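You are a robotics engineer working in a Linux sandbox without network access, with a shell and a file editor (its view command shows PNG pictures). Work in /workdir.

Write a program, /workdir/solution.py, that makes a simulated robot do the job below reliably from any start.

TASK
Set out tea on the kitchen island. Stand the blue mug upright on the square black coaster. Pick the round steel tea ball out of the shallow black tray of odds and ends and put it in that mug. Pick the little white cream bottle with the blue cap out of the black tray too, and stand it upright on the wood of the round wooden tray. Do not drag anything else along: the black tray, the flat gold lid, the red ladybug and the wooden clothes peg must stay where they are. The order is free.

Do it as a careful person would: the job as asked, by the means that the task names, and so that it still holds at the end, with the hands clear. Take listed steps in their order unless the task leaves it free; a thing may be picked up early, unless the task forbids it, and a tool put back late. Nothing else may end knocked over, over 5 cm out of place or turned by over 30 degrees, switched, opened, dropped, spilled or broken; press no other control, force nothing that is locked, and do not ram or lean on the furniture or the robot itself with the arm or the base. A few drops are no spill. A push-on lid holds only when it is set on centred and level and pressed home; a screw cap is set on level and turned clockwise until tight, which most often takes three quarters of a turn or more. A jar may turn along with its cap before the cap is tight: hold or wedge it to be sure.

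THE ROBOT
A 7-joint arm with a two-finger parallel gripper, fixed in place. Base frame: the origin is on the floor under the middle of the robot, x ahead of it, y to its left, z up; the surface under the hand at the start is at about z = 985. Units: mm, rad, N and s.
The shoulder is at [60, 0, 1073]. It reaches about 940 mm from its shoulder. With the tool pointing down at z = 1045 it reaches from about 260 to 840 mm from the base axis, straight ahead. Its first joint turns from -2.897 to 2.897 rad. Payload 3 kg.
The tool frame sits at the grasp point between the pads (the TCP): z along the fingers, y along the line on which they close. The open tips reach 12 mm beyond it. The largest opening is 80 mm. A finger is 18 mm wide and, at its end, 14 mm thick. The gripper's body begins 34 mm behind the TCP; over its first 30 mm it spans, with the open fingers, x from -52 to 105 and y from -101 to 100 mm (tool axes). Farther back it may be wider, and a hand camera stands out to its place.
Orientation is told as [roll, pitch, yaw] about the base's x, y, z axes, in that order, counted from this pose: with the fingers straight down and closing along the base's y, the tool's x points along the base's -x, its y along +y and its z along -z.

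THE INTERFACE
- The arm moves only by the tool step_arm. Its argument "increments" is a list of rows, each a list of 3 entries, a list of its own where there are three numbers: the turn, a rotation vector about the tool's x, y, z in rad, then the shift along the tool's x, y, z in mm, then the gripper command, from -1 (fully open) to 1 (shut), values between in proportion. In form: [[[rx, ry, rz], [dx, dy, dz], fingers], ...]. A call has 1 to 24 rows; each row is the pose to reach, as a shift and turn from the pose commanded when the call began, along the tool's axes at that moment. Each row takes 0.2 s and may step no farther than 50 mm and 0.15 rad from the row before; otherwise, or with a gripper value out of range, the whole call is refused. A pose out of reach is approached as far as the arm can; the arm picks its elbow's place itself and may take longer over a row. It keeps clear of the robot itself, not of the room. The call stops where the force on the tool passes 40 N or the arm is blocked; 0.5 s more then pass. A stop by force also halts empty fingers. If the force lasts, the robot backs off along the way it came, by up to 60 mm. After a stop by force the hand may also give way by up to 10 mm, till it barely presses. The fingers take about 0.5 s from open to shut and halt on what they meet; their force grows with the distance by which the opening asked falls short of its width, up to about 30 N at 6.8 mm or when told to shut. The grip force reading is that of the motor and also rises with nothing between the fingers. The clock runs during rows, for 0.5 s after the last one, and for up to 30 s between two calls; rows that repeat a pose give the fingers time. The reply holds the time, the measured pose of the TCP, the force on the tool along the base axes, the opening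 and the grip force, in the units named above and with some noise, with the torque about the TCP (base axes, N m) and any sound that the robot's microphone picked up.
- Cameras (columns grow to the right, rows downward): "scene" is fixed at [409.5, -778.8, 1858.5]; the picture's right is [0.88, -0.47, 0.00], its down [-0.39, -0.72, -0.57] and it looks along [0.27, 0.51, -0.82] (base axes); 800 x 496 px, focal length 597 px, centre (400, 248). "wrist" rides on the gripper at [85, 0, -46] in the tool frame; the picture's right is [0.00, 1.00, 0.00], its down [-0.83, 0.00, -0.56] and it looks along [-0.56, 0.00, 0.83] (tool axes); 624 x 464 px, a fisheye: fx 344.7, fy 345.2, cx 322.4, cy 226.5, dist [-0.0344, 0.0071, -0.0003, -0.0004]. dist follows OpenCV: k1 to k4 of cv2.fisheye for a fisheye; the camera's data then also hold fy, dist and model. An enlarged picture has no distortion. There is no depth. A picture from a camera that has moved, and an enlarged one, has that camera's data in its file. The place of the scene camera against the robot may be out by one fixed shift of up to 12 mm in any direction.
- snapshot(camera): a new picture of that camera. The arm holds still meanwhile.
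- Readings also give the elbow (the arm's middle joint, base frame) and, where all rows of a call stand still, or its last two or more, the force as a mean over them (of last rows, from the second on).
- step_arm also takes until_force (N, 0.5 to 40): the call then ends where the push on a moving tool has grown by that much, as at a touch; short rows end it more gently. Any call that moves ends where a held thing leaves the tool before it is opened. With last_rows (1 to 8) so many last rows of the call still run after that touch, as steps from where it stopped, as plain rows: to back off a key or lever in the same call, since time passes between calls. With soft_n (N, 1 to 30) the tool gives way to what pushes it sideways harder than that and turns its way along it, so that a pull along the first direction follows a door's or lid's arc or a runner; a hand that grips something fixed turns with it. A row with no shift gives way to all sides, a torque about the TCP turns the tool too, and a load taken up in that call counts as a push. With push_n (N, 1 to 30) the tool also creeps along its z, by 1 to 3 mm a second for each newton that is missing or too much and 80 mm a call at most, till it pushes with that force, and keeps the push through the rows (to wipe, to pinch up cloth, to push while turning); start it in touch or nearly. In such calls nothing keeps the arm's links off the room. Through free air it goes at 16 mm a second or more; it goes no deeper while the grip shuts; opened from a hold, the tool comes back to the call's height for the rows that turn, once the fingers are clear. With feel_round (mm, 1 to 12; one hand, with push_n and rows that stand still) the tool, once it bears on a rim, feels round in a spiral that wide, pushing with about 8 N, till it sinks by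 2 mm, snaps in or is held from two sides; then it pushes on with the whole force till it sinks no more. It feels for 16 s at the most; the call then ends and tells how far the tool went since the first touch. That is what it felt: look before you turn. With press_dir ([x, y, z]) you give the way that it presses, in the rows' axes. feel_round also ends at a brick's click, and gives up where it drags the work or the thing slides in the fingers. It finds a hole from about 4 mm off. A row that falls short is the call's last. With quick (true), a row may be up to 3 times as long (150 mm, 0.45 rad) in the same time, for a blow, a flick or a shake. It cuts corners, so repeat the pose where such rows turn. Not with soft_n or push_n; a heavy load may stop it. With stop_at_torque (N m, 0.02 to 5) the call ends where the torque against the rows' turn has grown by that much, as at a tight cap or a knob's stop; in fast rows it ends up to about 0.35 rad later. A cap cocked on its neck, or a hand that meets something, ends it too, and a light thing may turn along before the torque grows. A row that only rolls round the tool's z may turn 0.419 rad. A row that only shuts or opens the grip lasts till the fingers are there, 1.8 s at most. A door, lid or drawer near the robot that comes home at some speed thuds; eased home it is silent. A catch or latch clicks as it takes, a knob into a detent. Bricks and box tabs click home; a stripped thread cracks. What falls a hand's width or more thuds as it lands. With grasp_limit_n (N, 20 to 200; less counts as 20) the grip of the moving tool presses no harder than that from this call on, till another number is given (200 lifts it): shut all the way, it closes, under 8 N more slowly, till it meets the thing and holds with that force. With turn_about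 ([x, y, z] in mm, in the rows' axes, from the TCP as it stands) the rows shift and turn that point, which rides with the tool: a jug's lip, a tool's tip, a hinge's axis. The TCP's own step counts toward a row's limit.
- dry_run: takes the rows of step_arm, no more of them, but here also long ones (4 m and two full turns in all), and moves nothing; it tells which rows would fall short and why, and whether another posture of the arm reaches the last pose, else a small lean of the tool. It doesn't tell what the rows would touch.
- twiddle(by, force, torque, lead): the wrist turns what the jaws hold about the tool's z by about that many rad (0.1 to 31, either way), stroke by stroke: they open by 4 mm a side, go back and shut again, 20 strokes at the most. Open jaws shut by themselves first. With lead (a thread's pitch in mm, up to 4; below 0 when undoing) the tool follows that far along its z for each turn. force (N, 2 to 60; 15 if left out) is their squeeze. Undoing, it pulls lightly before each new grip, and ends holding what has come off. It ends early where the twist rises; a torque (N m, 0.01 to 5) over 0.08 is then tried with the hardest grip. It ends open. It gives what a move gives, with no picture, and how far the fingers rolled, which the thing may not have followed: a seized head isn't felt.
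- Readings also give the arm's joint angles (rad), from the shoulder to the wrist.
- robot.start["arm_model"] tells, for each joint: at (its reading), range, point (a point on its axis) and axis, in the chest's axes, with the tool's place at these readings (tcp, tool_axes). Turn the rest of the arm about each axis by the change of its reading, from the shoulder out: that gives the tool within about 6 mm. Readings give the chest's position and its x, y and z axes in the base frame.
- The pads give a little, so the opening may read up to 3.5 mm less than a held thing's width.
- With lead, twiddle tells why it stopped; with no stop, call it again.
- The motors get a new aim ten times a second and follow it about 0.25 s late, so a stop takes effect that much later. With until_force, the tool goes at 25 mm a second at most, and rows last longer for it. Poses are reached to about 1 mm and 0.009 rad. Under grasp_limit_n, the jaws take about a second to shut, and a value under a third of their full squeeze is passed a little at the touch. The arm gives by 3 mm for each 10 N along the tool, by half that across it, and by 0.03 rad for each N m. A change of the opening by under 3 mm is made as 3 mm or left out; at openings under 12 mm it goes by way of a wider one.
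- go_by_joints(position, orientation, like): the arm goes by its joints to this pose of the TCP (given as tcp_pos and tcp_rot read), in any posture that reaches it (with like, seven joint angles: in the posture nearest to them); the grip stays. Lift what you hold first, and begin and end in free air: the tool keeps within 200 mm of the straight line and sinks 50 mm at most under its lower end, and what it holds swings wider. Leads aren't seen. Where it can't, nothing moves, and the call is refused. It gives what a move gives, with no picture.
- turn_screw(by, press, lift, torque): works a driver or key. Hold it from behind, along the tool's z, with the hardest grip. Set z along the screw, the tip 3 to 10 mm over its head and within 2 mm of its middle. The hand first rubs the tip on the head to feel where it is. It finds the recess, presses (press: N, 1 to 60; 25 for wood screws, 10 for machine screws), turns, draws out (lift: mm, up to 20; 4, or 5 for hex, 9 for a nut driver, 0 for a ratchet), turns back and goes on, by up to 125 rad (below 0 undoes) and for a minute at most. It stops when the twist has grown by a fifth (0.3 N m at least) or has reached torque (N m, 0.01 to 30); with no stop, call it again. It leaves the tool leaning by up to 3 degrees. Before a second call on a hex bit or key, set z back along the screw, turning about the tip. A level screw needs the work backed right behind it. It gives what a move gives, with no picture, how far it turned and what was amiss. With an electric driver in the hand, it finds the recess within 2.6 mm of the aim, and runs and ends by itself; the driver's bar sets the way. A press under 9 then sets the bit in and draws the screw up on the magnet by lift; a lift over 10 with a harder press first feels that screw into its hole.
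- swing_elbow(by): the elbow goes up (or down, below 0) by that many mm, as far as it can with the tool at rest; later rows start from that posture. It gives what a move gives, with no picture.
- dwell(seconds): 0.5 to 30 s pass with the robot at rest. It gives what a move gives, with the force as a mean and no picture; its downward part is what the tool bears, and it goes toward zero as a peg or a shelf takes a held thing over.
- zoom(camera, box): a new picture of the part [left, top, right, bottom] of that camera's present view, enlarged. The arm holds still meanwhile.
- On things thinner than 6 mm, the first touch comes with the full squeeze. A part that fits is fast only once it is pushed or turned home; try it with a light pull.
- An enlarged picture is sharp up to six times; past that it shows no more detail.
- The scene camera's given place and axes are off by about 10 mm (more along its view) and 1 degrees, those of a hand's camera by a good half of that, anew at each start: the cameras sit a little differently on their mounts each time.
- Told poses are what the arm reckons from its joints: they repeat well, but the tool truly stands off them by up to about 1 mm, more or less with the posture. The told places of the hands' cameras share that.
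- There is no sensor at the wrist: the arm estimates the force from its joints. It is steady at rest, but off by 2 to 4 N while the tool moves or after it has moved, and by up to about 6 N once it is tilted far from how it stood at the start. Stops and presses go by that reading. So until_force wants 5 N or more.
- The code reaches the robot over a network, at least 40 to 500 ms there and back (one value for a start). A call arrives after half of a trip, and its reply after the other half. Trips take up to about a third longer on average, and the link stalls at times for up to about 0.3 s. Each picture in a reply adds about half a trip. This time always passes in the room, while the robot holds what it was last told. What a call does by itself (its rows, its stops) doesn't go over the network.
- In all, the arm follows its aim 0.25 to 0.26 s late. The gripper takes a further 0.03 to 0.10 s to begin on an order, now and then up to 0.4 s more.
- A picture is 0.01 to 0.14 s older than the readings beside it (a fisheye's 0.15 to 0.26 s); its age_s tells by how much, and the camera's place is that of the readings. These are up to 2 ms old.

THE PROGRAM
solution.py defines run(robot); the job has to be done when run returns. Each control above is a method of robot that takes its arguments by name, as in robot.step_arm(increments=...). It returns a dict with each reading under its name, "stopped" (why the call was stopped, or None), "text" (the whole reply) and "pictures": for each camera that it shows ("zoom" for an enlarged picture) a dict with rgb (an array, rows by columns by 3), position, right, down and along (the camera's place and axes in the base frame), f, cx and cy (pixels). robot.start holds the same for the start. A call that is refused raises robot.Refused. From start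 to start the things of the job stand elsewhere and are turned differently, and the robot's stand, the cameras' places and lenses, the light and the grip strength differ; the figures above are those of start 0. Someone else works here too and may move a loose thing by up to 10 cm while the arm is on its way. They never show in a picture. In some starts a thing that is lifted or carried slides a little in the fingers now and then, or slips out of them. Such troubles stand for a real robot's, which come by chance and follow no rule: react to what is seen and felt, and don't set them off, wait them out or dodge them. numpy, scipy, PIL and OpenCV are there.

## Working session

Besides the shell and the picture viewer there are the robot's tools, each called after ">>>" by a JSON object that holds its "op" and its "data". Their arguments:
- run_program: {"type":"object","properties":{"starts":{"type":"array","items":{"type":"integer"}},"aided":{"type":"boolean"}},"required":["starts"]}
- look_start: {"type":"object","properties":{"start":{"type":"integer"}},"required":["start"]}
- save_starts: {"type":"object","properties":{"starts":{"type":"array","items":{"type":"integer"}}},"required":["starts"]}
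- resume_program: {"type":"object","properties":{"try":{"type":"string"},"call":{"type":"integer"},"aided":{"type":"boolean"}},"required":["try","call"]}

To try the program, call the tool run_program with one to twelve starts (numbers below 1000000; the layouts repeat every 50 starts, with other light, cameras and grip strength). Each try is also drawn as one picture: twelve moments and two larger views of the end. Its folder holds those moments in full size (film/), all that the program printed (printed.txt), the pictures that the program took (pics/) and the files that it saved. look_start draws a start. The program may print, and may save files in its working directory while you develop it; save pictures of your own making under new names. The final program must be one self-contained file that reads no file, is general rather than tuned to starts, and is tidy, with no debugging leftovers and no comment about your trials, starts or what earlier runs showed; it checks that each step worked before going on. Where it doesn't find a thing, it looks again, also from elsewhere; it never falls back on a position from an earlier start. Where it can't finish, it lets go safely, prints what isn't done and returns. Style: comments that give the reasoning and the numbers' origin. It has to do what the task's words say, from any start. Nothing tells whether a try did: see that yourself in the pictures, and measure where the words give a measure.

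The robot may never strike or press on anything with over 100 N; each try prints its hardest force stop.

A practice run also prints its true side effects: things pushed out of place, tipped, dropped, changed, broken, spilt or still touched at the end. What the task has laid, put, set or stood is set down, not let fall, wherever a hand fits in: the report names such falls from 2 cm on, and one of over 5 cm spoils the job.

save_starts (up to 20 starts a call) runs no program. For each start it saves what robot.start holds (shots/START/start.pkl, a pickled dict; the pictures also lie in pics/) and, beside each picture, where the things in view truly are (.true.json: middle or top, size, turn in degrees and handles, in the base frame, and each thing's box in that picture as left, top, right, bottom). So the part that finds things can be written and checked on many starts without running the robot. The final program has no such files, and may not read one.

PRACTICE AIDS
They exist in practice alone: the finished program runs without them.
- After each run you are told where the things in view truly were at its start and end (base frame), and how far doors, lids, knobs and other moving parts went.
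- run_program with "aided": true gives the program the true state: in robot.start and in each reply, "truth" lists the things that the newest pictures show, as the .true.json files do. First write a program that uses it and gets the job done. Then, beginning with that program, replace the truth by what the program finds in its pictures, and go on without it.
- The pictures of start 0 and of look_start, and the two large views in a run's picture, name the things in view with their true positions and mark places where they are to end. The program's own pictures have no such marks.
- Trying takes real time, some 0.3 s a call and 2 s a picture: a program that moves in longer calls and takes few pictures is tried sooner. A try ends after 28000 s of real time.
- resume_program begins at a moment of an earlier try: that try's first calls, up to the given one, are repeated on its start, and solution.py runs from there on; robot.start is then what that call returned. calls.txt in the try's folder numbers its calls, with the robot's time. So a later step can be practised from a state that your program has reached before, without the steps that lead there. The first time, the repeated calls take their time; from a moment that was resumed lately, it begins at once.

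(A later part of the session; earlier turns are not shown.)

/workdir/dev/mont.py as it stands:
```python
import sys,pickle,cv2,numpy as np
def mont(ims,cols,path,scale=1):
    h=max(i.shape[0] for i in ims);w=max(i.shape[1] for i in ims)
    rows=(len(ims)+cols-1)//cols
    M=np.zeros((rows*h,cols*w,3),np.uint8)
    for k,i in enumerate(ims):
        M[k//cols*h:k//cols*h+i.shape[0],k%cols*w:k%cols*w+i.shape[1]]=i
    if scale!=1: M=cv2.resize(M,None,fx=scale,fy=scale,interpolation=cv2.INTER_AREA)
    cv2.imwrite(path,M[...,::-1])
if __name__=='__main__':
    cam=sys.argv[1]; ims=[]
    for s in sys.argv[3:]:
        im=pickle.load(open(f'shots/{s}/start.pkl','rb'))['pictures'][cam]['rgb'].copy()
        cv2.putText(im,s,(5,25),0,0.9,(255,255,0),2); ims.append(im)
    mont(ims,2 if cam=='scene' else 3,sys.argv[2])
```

View /workdir/dev/m1.png

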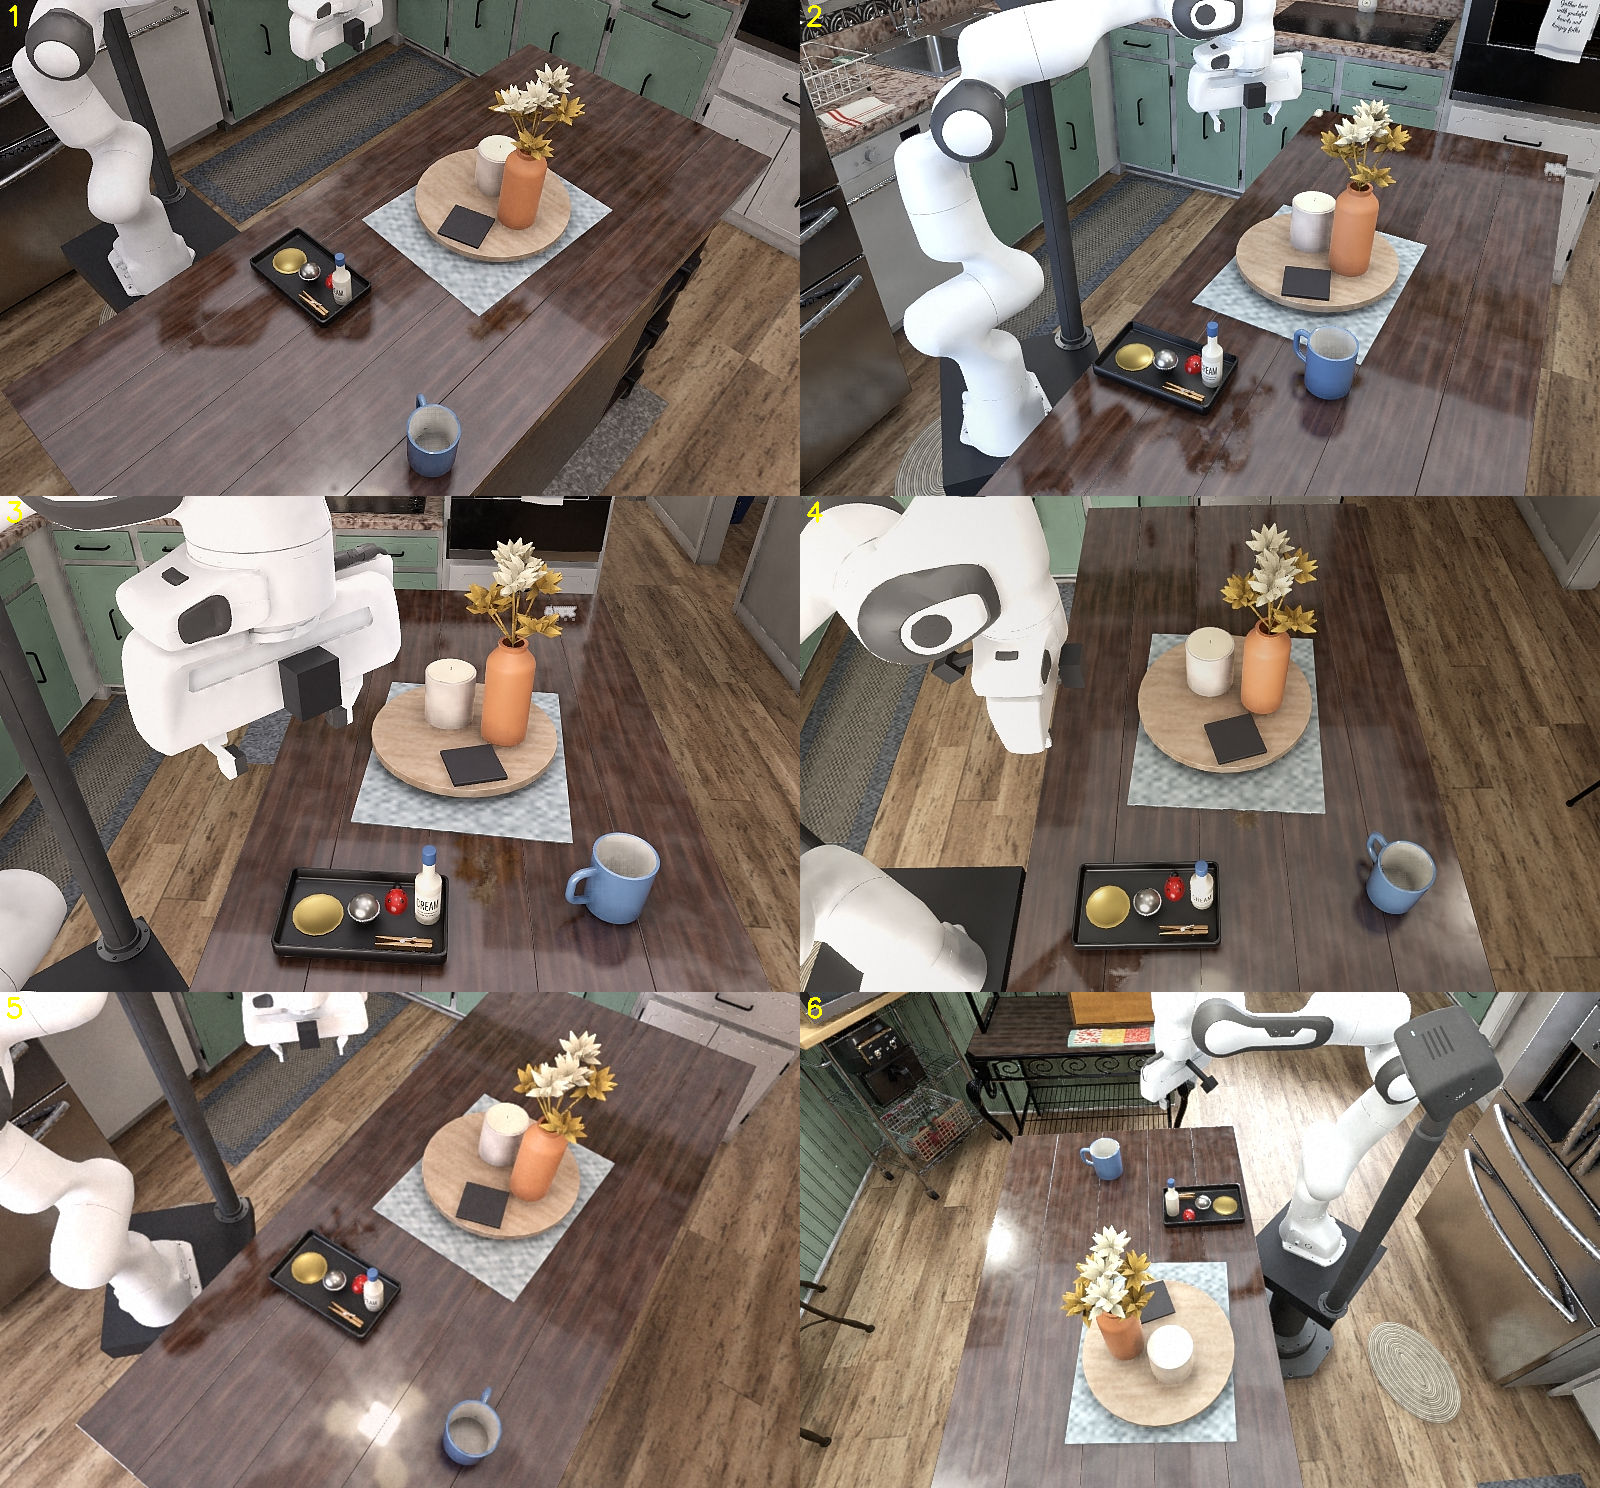

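View /workdir/dev/m2.png

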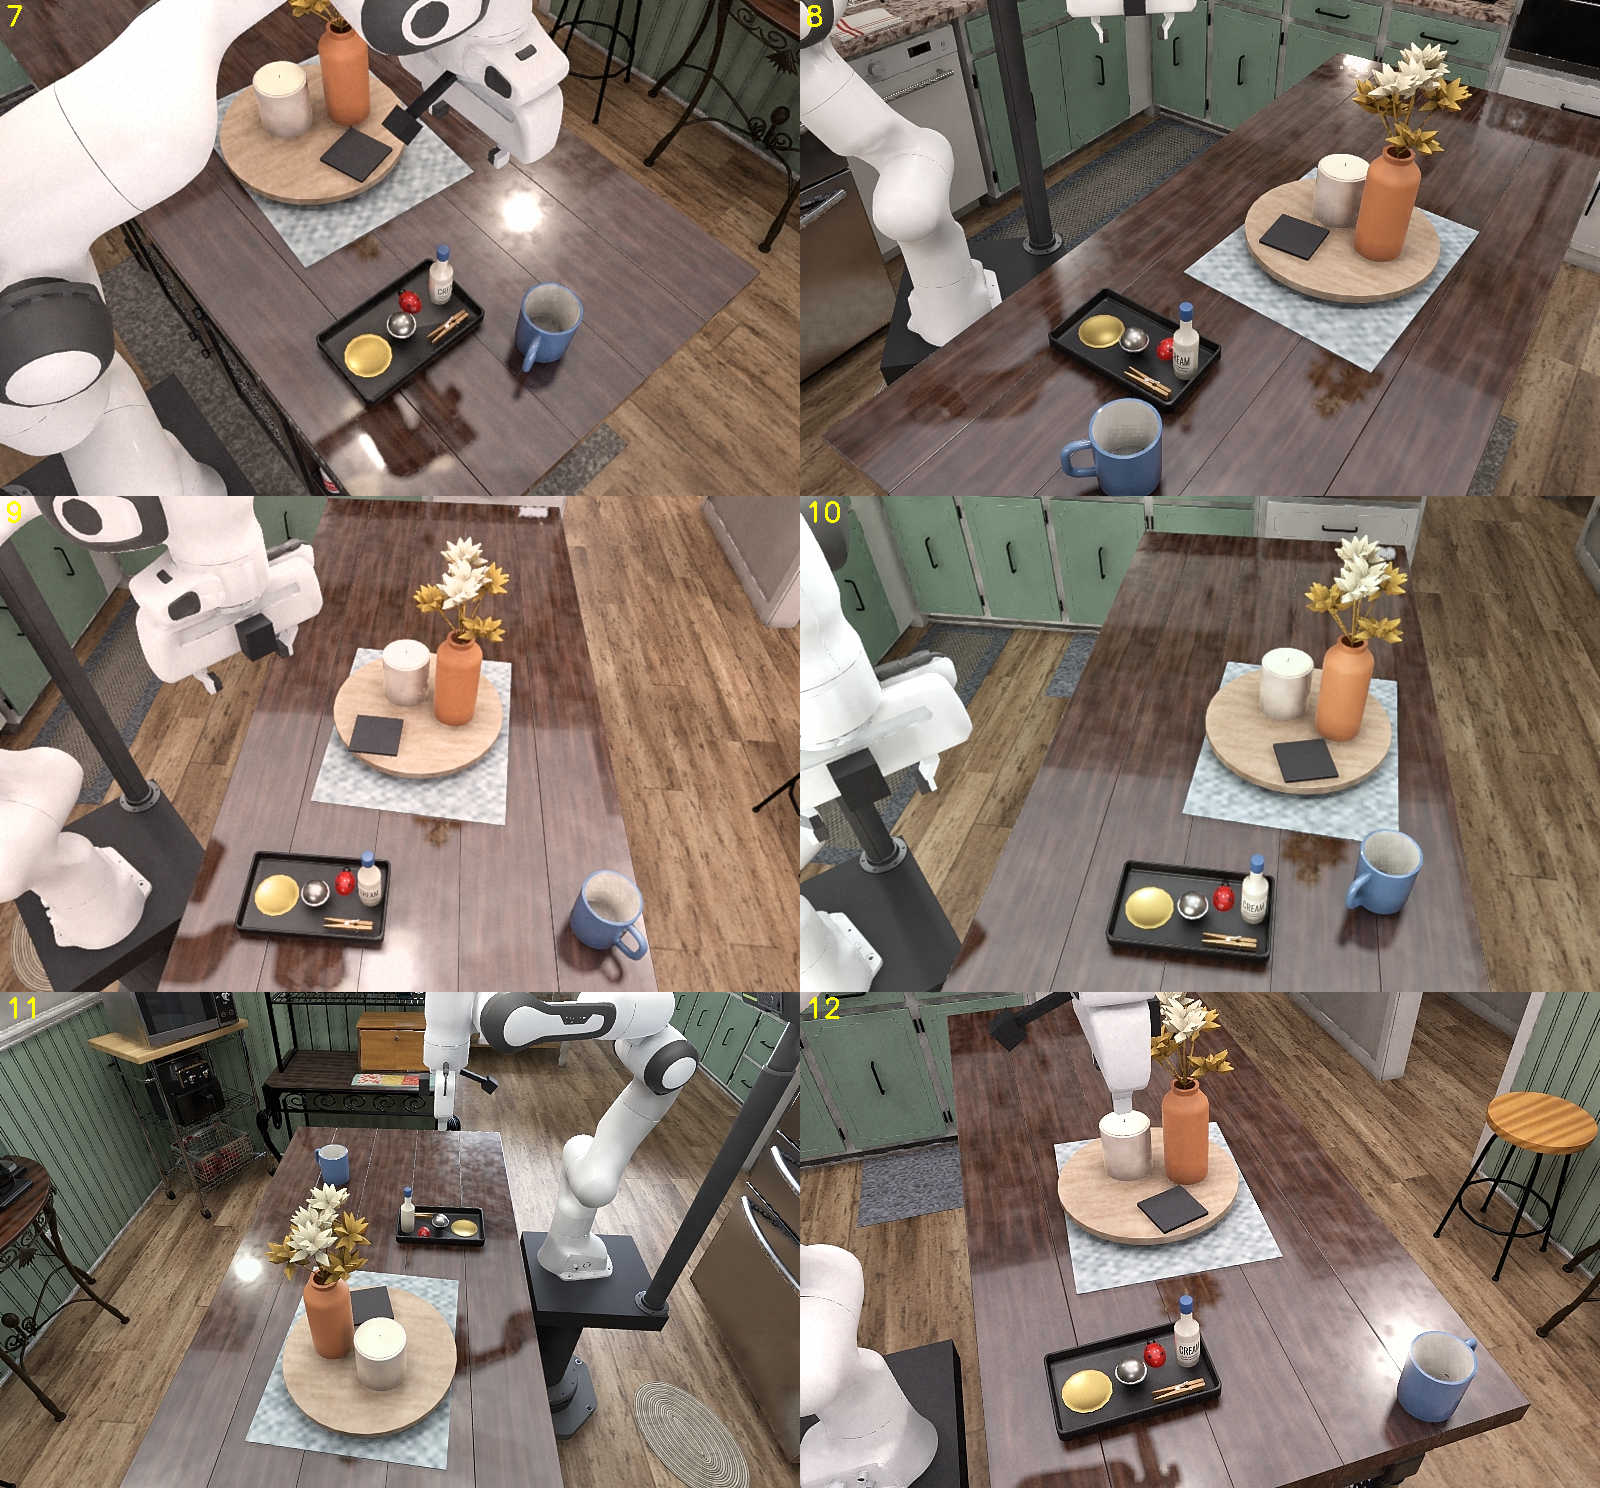

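View /workdir/dev/m3.png

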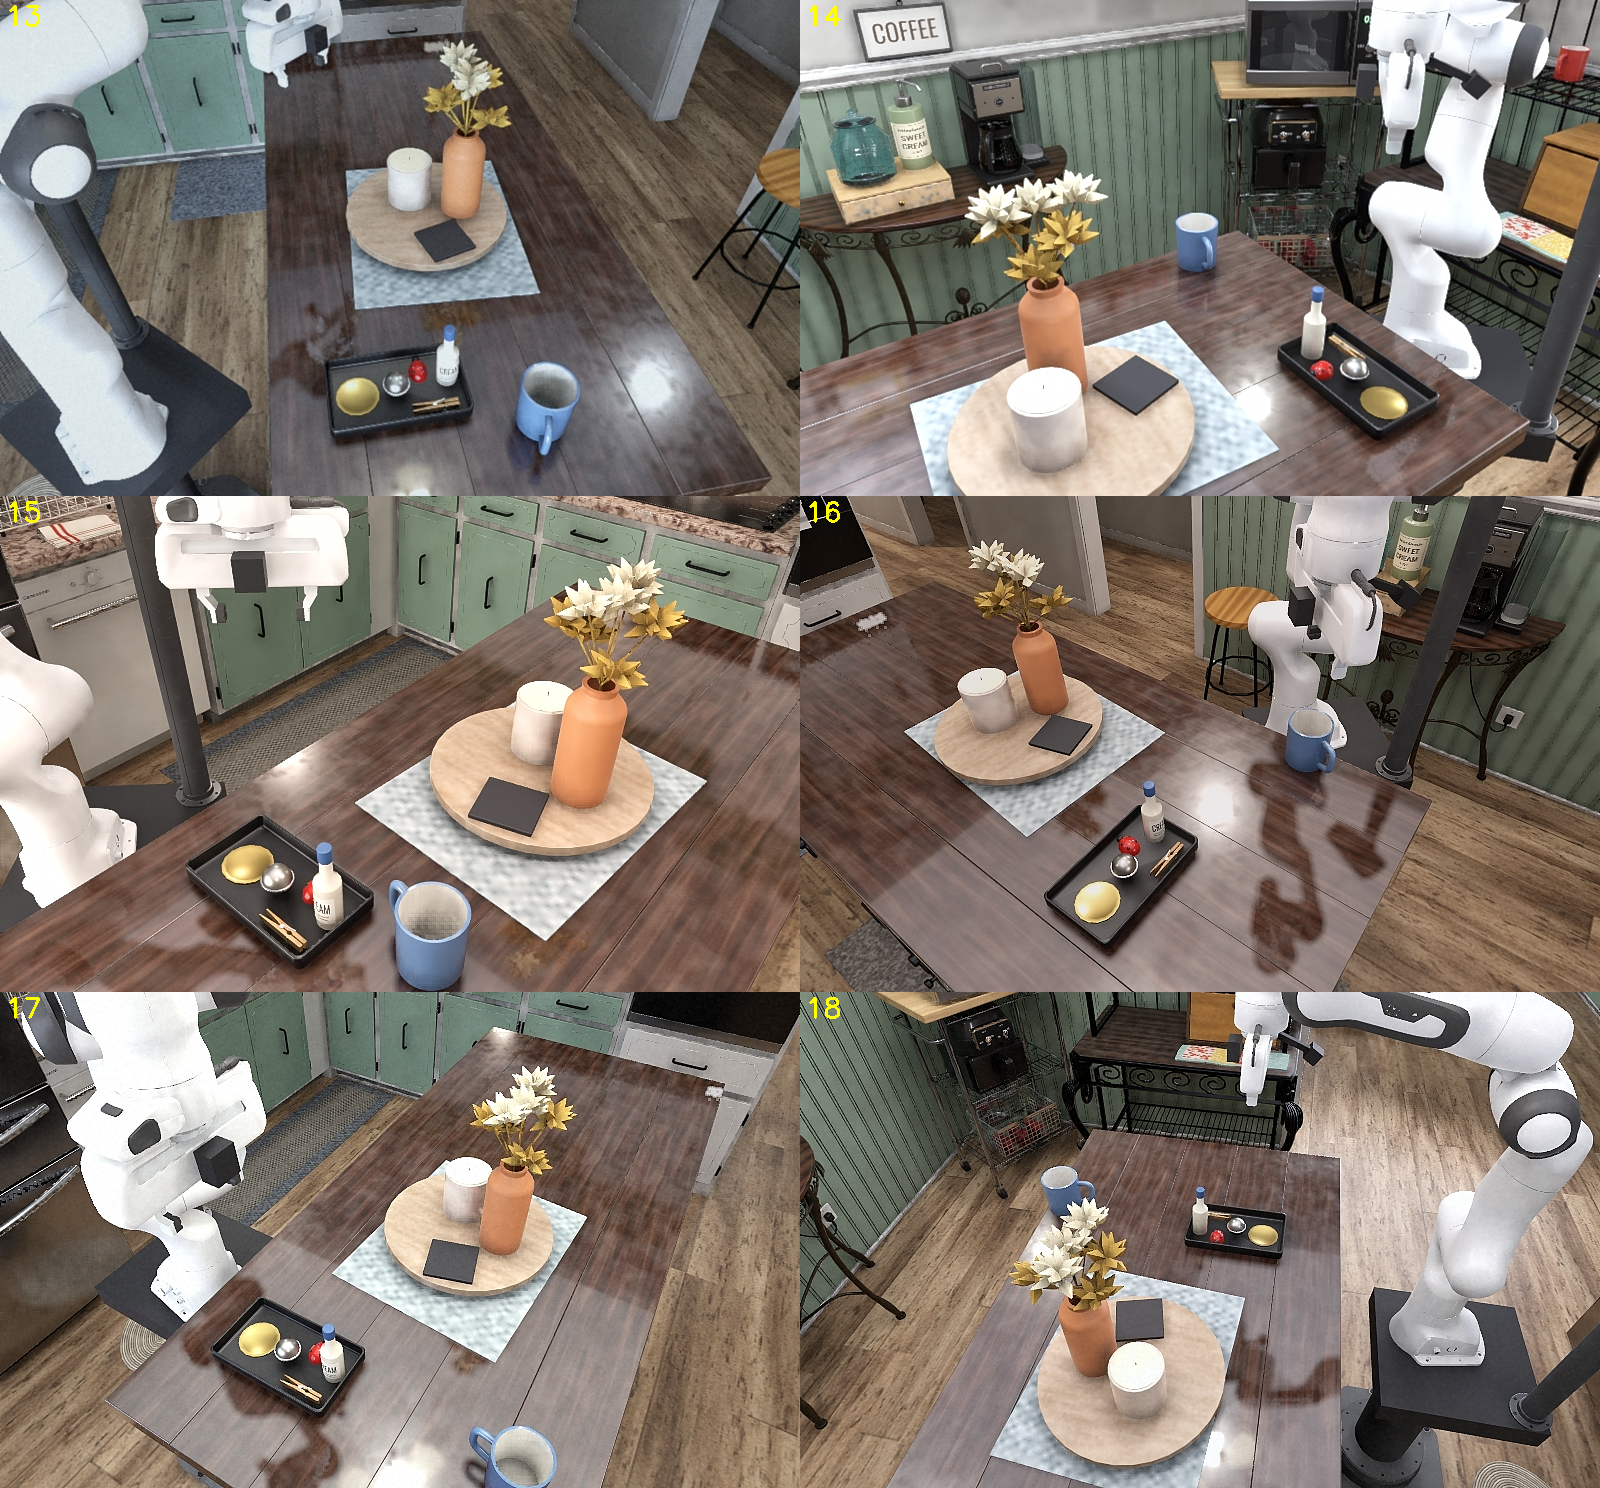

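```bash
cd /workdir; python3 dev/mont.py wrist dev/m1.png 0 1 2 3 4 5 6 7 8;python3 dev/mont.py wrist dev/m2.png 9 10 11 12 13 14 15 16 17
```

```text
(no output)
```

View /workdir/dev/m1.png

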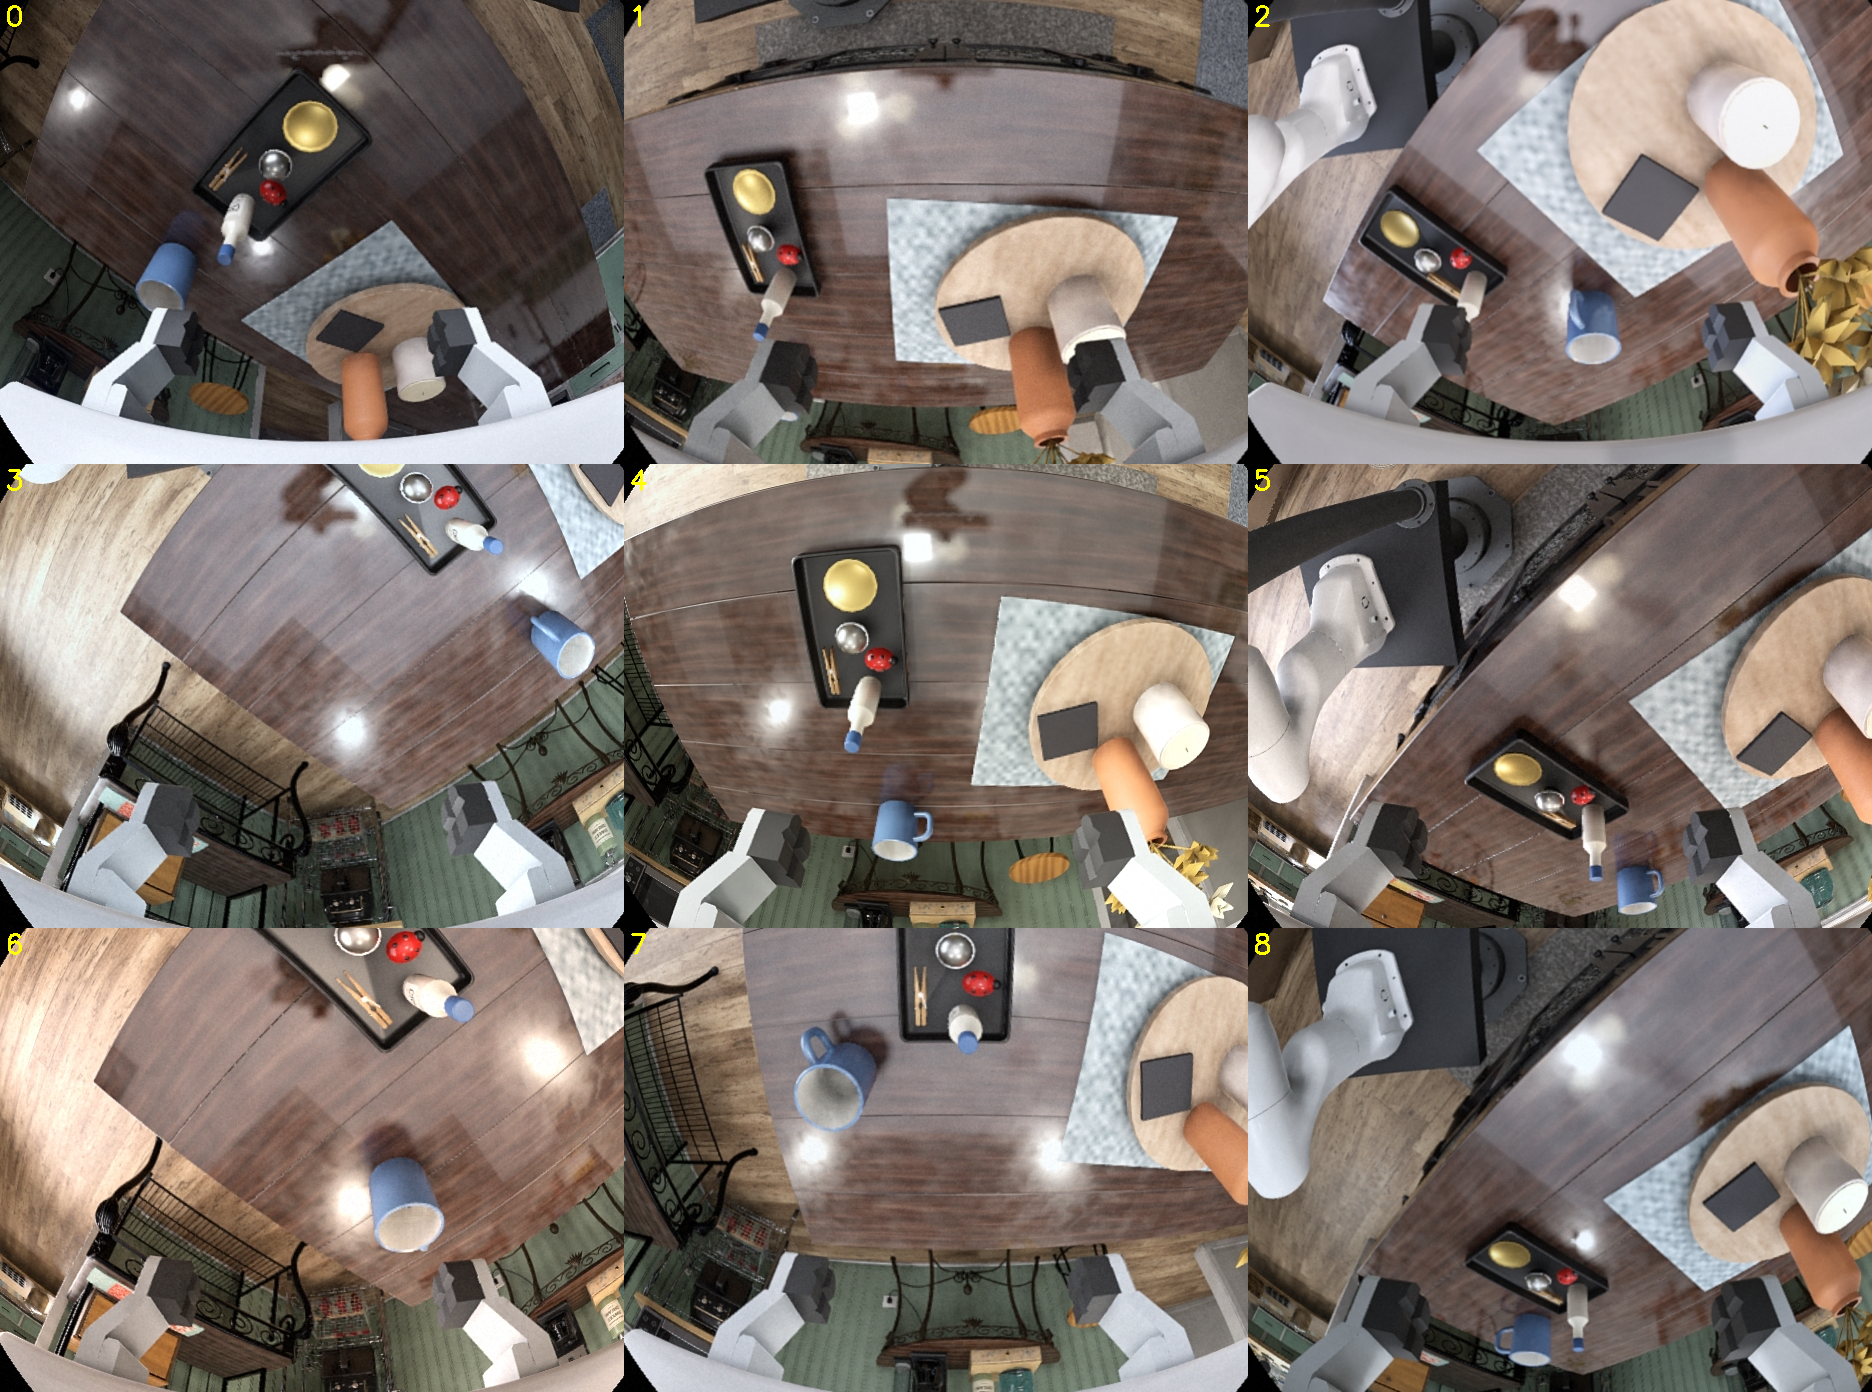

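```bash
cd /workdir; cat > dev/lib0.py <<'E'
import numpy as np, pickle
from scipy.spatial.transform import Rotation as Rot
R0=np.diag([-1.,1,-1])
def rot_of(rpy): return Rot.from_euler('xyz',rpy).as_matrix()@R0
class A:
    def __init__(s,robot):
        s.r=robot; s.last=robot.start; s.g=-1; s.log=[]
    def pose(s): return np.array(s.last['tcp_pos'],float),rot_of(s.last['tcp_rot'])
    def go(s,p,R=None,g=None,step=40,hold=1,**kw):
        p0,Ra=s.pose(); R=Ra if R is None else R
        if g is not None: s.g=g
        d=Ra.T@(np.array(p,float)-p0); w=Rot.from_matrix(Ra.T@R).as_rotvec()
        n=int(max(1,np.ceil(np.linalg.norm(d)/step),np.ceil(np.linalg.norm(w)/0.13)))
        m=min(n,22)
        rows=[[list(map(float,w*k/n)),list(map(float,d*k/n)),float(s.g)] for k in range(1,m+1)]
        if m==n: rows+=[rows[-1]]*hold
        s.last=s.r.step_arm(increments=rows,**kw)
        if m<n and not s.last['stopped']: return s.go(p,R,g,step,hold,**kw)
        return s.last
    def keep(s,tag,rep): s.log.append((tag,rep)); return rep
    def save(s): pickle.dump(s.log,open('log.pkl','wb'))
    def tell(s,t=''):
        l=s.last; print(t,l['time_s'],l['tcp_pos'],l['tcp_rot'],'F',l['ft_force'],'T',l['wrist_torque'],'w',l['gripper_width'],l['finger_force'],l['stopped'],flush=True)
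def truth(rep): return {o['name']:o for o in rep['truth']} if isinstance(rep['truth'],list) else {o['name']:o for o in rep['truth']['things']}
def pin(pic,P):
    d=np.array(P)-pic['position']; z=d@pic['along']
    return np.array([pic['cx']+pic['f']*(d@pic['right'])/z,pic['cy']+pic['f']*(d@pic['down'])/z])
def box(pic,P,half):
    u=pin(pic,P); return [int(u[0]-half),int(u[1]-half*.62),int(u[0]+half),int(u[1]+half*.62)]
E
cat dev/lib0.py > solution.py; cat >> solution.py <<'E'
def run(robot):
    a=A(robot); print(robot.start['truth']); T=truth(robot.start)
    print([m for m in dir(robot) if not m.startswith('_')])
    sc=robot.start['pictures']['scene']
    a.keep('start',robot.start)
    a.keep('zmug',robot.zoom(camera='scene',box=box(sc,T['mug']['centre'],67)))
    a.keep('ztray',robot.zoom(camera='scene',box=box(sc,T['tea ball']['centre'],90)))
    b=np.array(T['tea ball']['centre'])
    r=a.go([b[0]+60,b[1],1260],rot_of([0,0,0])); print(r['text'], r.keys(), r['pictures'].keys())
    for k,(dx,dy,z,rpy) in enumerate([(60,0,1260,[0,0,0]),(0,-60,1240,[0,0,-1.57]),(-40,-60,1240,[0,0,-2.6]),(0,-20,1240,[0,0,1.2]),(0,0,1220,[0,0.45,0]),(0,0,1220,[0,-0.35,0]),(-20,0,1160,[0,0,0])]):
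        a.go([b[0]+dx,b[1]+dy,z],rot_of(rpy)); a.tell('view'); print(a.last['joint angles'],a.last['elbow'])
        a.keep(f'v{k}',robot.snapshot(camera='wrist'))
    a.keep('zball',robot.zoom(camera='wrist',box=[250,150,400,262]))
    m=np.array(T['mug']['centre'])
    a.go([b[0],b[1],1250]); a.go([m[0]-20,m[1],1200],rot_of([0,0,0])); a.tell('mug'); print(a.last['text'])
    a.keep('mug',robot.snapshot(camera='wrist'))
    a.keep('zmug2',robot.zoom(camera='wrist',box=[200,100,440,280]))
    # show the hand to the scene camera, flat side on
    c=np.array(sc['position']); al=np.array(sc['along']); dn=np.array(sc['down'])
    P=c+al*620+dn*120
    print('P',P)
    x=-(P-c)/np.linalg.norm(P-c)
    z=np.array([0,0,-1.]); z=z-x*(z@x); z/=np.linalg.norm(z)
    R=np.column_stack([x,np.cross(z,x),z])
    print(Rot.from_matrix(R@R0).as_euler('xyz'))
    a.go([P[0],P[1],P[2]]); a.go(P,R,g=0,hold=2); a.tell('show')
    a.keep('hand0',robot.snapshot(camera='scene'))
    a.keep('hand1',robot.zoom(camera='scene',box=box(sc,a.pose()[0]-R[:,2]*15,75)))
    a.keep('hand2',robot.zoom(camera='scene',box=box(sc,a.pose()[0]-R[:,2]*60,160)))
    a.keep('handw',robot.snapshot(camera='wrist'))
    R2=R@Rot.from_rotvec([0,0,-np.pi/2]).as_matrix()
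    a.go(P,R2,hold=2); a.tell('show')
    a.keep('hand3',robot.zoom(camera='scene',box=box(sc,a.pose()[0]-R[:,2]*60,160)))
    a.keep('hand4',robot.snapshot(camera='scene'))
    a.save()
E
```

```text
(no output)
```

>>> {"op": "run_program", "data": {"starts": [4], "aided": true}}

```text
start 4: the program ran to its end; ended at 33 s after 31 calls; force stops 0; side effects: none; picture: runs/002_start4/film.png
truly, at the start (base frame, mm): mug middle [821.0, 71.0, 1031.0], turned 115.0 degrees; slate coaster middle [596.0, 329.0, 1020.0], turned 16.0 degrees; tea ball middle [450.0, 33.0, 1009.0], turned 0.0 degrees; miniature bottle middle [533.0, 43.0, 1051.0], turned 0.0 degrees; wooden turntable tray middle [581.0, 434.0, 1002.0], turned -4.0 degrees; canning lid middle [388.0, 33.0, 990.0], turned 0.0 degrees; ladybug magnet middle [490.0, 61.0, 998.0], turned 0.0 degrees; clothes peg middle [505.0, -7.0, 994.0], turned 0.0 degrees; black drip tray middle [450.0, 33.0, 997.0], turned 0.0 degrees; dried flower bunch middle [651.0, 424.0, 1182.0], turned -4.0 degrees
truly, at the end (base frame, mm): mug middle [821.0, 71.0, 1031.0], turned 115.0 degrees; slate coaster middle [596.0, 329.0, 1020.0], turned 16.0 degrees; tea ball middle [450.0, 33.0, 1009.0], turned 0.0 degrees; miniature bottle middle [533.0, 43.0, 1051.0], turned 0.0 degrees; wooden turntable tray middle [581.0, 434.0, 1002.0], turned -4.0 degrees; canning lid middle [388.0, 33.0, 990.0], turned 0.0 degrees; ladybug magnet middle [490.0, 61.0, 998.0], turned 0.0 degrees; clothes peg middle [505.0, -7.0, 994.0], turned 0.0 degrees; black drip tray middle [450.0, 33.0, 997.0], turned 0.0 degrees
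the tool's z of", 'chest position', 'chest axes', 'truth', 'pictures']) dict_keys([])
view 4.7 [510.5, 33.2, 1259.9] [-0.001, 0.0, 0.0] F [-0.1, -0.6, 0.6] T [-0.01, -0.13, -0.09] w 80.0 0.0 None
[0.967, -0.454, -0.688, 1.923, -0.283, 1.58, 0.328] [56.9, -97.0, 1385.1]
view 9.0 [449.7, -26.2, 1239.5] [0.007, 0.002, -1.572] F [-0.3, 0.1, 0.5] T [0.02, -0.03, 0.1] w 80.0 0.1 None
[0.513, -0.592, -0.422, 2.152, -0.23, 1.534, 1.737] [-22.9, -85.0, 1377.0]
view 12.3 [409.8, -27.7, 1241.1] [-0.002, -0.002, -2.599] F [-0.2, 0.0, 0.1] T [-0.12, -0.22, 0.19] w 80.0 0.1 None
[-0.977, -0.824, 0.569, 2.213, 0.408, 1.662, 2.07] [-5.8, 177.9, 1339.0]
view 15.5 [422.8, -14.8, 1241.9] [0.002, -0.007, 2.824] F [0.5, -1.6, 0.1] T [0.18, 0.03, 0.16] w 80.0 0.0 None
[-2.313, -1.726, 0.464, 2.012, 1.065, 2.616, 2.073] [306.1, 214.1, 1096.8]
view 17.2 [422.9, -14.7, 1243.0] [0.002, -0.005, 2.824] F [0.1, -1.7, 0.3] T [0.18, -0.04, 0.18] w 80.0 0.2 None
[-2.313, -1.723, 0.463, 2.009, 1.063, 2.616, 2.073] [306.0, 214.0, 1097.9]
view 19.0 [422.5, -15.8, 1243.0] [-0.005, -0.014, 2.81] F [-0.5, -0.5, 0.3] T [0.11, -0.2, 0.18] w 80.0 0.1 None
[-2.316, -1.717, 0.468, 2.004, 1.059, 2.621, 2.082] [307.1, 211.8, 1100.0]
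view 20.7 [421.6, -15.8, 1243.0] [-0.004, -0.014, 2.81] F [0.0, -0.6, 0.2] T [0.04, -0.09, 0.25] w 80.0 0.1 None
[-2.332, -1.724, 0.456, 2.004, 1.059, 2.635, 2.068] [308.9, 209.0, 1098.0]
mug 24.1 [423.7, -12.5, 1246.0] [-0.002, -0.021, 2.801] F [-0.5, -0.7, 1.3] T [0.0, -0.27, 0.12] w 80.0 0.0 None
time_s: 24.1
tcp_pos: [423.7, -12.5, 1246.0]
tcp_rot: [-0.002, -0.021, 2.801]
ft_force: [-0.5, -0.7, 1.3]
wrist_torque: [0.0, -0.27, 0.12]
gripper_width: 80.0
finger_force: 0.0
joint angles: [-2.349, -1.723, 0.445, 1.981, 1.061, 2.656, 2.073]
elbow: [312.0, 205.9, 1099.0]
out of reach, approached as far as the arm can: row 1 (row 1: joint 2, 7 at its end (1 is at the shoulder); short by 17.0 mm and 0.122 rad)
joints allow a turn about the tool's z of: [0.0, -6.283]
chest position: [-0.0, -0.1, 1072.9]
chest axes: [[1.0, 0.0, 0.0], [0.0, 1.0, 0.0], [0.0, 0.0, 1.0]]
P [ 531.634  -28.422 1298.664]
[-3.33066907e-16  1.14041241e+00  1.56307667e+00]
show 28.1 [435.3, -13.5, 1253.8] [-0.002, -0.021, 2.801] F [0.2, -1.0, 0.4] T [0.19, 0.0, -0.08] w 40.0 0.0 None
show 31.9 [438.7, -16.2, 1259.2] [0.051, -0.007, 2.819] F [-0.2, -0.7, -0.4] T [0.07, -0.07, -0.04] w 40.0 0.1 stopped in row 2: the arm was blocked (upper arm on something outside); the commanded pose is now the measured one
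```

```bash
cd /workdir; ls -R runs/002_start4 | head -80; cat runs/002_start4/calls.txt | cut -c1-200 | head -40; head -c 3000 runs/002_start4/printed.txt
```

```text
runs/002_start4:
calls.txt
film
film.png
log.pkl
pics
printed.txt
solution.py

runs/002_start4/film:
00_0s.png
01_5s.png
02_5s.png
03_12s.png
04_18s.png
05_23s.png
06_23s.png
07_28s.png
08_29s.png
09_33s.png
10_33s.png
11_33s.png

runs/002_start4/pics:
000_scene.json
000_scene.png
000_wrist.json
000_wrist.png
001_zoom.json
001_zoom.png
002_zoom.json
002_zoom.png
005_wrist.json
005_wrist.png
008_wrist.json
008_wrist.png
011_wrist.json
011_wrist.png
013_wrist.json
013_wrist.png
015_wrist.json
015_wrist.png
018_wrist.json
018_wrist.png
020_wrist.json
020_wrist.png
021_zoom.json
021_zoom.png
025_wrist.json
025_wrist.png
026_zoom.json
026_zoom.png
030_scene.json
030_scene.png
031_zoom.json
031_zoom.png
032_zoom.json
032_zoom.png
033_wrist.json
033_wrist.png
035_zoom.json
035_zoom.png
036_scene.json
036_scene.png
1 0.2 s zoom
2 0.8 s zoom
3 3.4 s step_arm
4 4.7 s step_arm
5 5.1 s snapshot
6 9.0 s step_arm
7 9.4 s snapshot
8 12.3 s step_arm
9 12.7 s snapshot
10 15.5 s step_arm
11 15.9 s snapshot
12 17.2 s step_arm
13 17.6 s snapshot
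14 19.0 s step_arm
15 19.4 s snapshot
16 20.7 s step_arm
17 21.1 s snapshot
18 21.7 s zoom
19 23.0 s step_arm
20 24.1 s step_arm
21 24.5 s snapshot
22 25.1 s zoom
23 26.5 s step_arm
24 28.1 s step_arm
25 28.6 s snapshot
26 29.2 s zoom
27 29.8 s zoom
28 30.4 s snapshot
29 31.9 s step_arm
30 32.3 s zoom
31 32.9 s snapshot
[{'name': 'mug', 'centre': [821.0, 71.0, 1031.0], 'size': [119.0, 80.0, 92.0], 'yaw': 115.0, 'tilt': 0, 'foot_top_z': [985.0, 1077.0], 'handles': [[799.0, 119.0, 1037.0]]}, {'name': 'slate coaster', 'centre': [596.0, 329.0, 1020.0], 'size': [90.0, 90.0, 8.0], 'yaw': 16.0, 'tilt': 0, 'foot_top_z': [1016.0, 1024.0]}, {'name': 'tea ball', 'centre': [450.0, 33.0, 1009.0], 'size': [42.0, 42.0, 40.0], 'yaw': 0.0, 'tilt': 0, 'foot_top_z': [989.0, 1029.0]}, {'name': 'miniature bottle', 'centre': [533.0, 43.0, 1051.0], 'size': [34.0, 34.0, 125.0], 'yaw': 0.0, 'tilt': 0, 'foot_top_z': [989.0, 1114.0]}, {'name': 'wooden turntable tray', 'centre': [581.0, 434.0, 1002.0], 'size': [330.0, 330.0, 28.0], 'yaw': -4.0, 'tilt': 0, 'foot_top_z': [988.0, 1016.0]}, {'name': 'canning lid', 'centre': [388.0, 33.0, 990.0], 'size': [68.0, 68.0, 3.0], 'yaw': 0.0, 'tilt': 0, 'foot_top_z': [989.0, 992.0]}, {'name': 'ladybug magnet', 'centre': [490.0, 61.0, 998.0], 'size': [32.0, 40.0, 18.0], 'yaw': 0.0, 'tilt': 0, 'foot_top_z': [989.0, 1007.0]}, {'name': 'clothes peg', 'centre': [505.0, -7.0, 994.0], 'size': [72.0, 12.0, 10.0], 'yaw': 0.0, 'tilt': 0, 'foot_top_z': [989.0, 999.0]}, {'name': 'black drip tray', 'centre': [450.0, 33.0, 997.0], 'size': [220.0, 130.0, 25.0], 'yaw': 0.0, 'tilt': 0, 'foot_top_z': [985.0, 1010.0]}, {'name': 'dried flower bunch', 'centre': [651.0, 424.0, 1182.0], 'size': [116.0, 116.0, 313.0], 'yaw': -4.0, 'tilt': 0, 'foot_top_z': [1026.0, 1339.0]}]
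['Refused', 'start']
time_s: 3.4
tcp_pos: [509.7, 32.7, 1259.9]
tcp_rot: [-0.001, 0.002, 0.0]
ft_force: [-0.6, 0.2, 0.8]
wrist_torque: [0.09, -0.02, 0.03]
gripper_width: 80.0
finger_force: 0.1
joint angles: [0.967, -0.457, -0.688, 1.925, -0.284, 1.581, 0.328]
elbow: [56.1, -97.0, 1384.9]
joints allow a turn about the tool's z of: [1.92, -4.712]
chest position: [0.1, -0.1, 1072.9]
chest axes: [[1.0, 0.0, 0.0], [0.0, 1.0, 0.0], [0.0, 0.0, 1.0]] dict_keys(['stopped', 'text', 'time_s', 'tcp_pos', 'tcp_rot', 'ft_force', 'wrist_torque', 'gripper_width', 'finger_force', 'joint angles', 'elbow', "joints allow a turn about the tool's z of", 'chest position', 'chest axes', 'truth', 'pictures']) dict_keys([])
view 4.7 [510.5, 33.2, 1259.9] [-0.001, 0.0, 0.0] F [-0.1, -0.6, 0.6] T [-0.01, -0.13, -0.09] w 80.0 0.0 None
[0.967, -0.454, -0.688, 1.923, -0.283, 1.58, 0.328] [56.9, -97.0, 1385.1]
view 9.0 [449.7, -26.2, 1239.5] [0.007, 0.002, -1.572] F [-0.3, 0.1, 0.5] T [0.02, -0.03, 0.1] w 80.0 0.1 None
[0.513, -0.592, -0.422, 2.152, -0.23, 1.534, 1.737] [-22.9, -85.0, 1377.0]
view 12.3 [409.8, -27.7, 1241.1] [-0.002, -0.002, -2.599] F [-0.2, 0.0, 0.1] T [-0.12, -0.22, 0.19] w 80.0 0.1 None
[-0.977, -0.824, 0.569, 2.213, 0.408, 1.662, 2.07] [-5.8, 177.9, 1339.0]
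view 15.5 [422.8, -14.8, 1241.9] [0.002, -0.007, 2.824] F [0.5, -1.6, 0.1] T [0.18, 0.03, 0.16] w 80.0 0.0 None
[-2.313, -1.726, 0.464, 2.012, 1.065, 2.616, 2.073] [306.1, 214.1, 1096.8]
view 17.2 [422.9, -14.7, 1243.0] [0.002, -0.005, 2.824] F [0.1, -1.7, 0.3] T 
```

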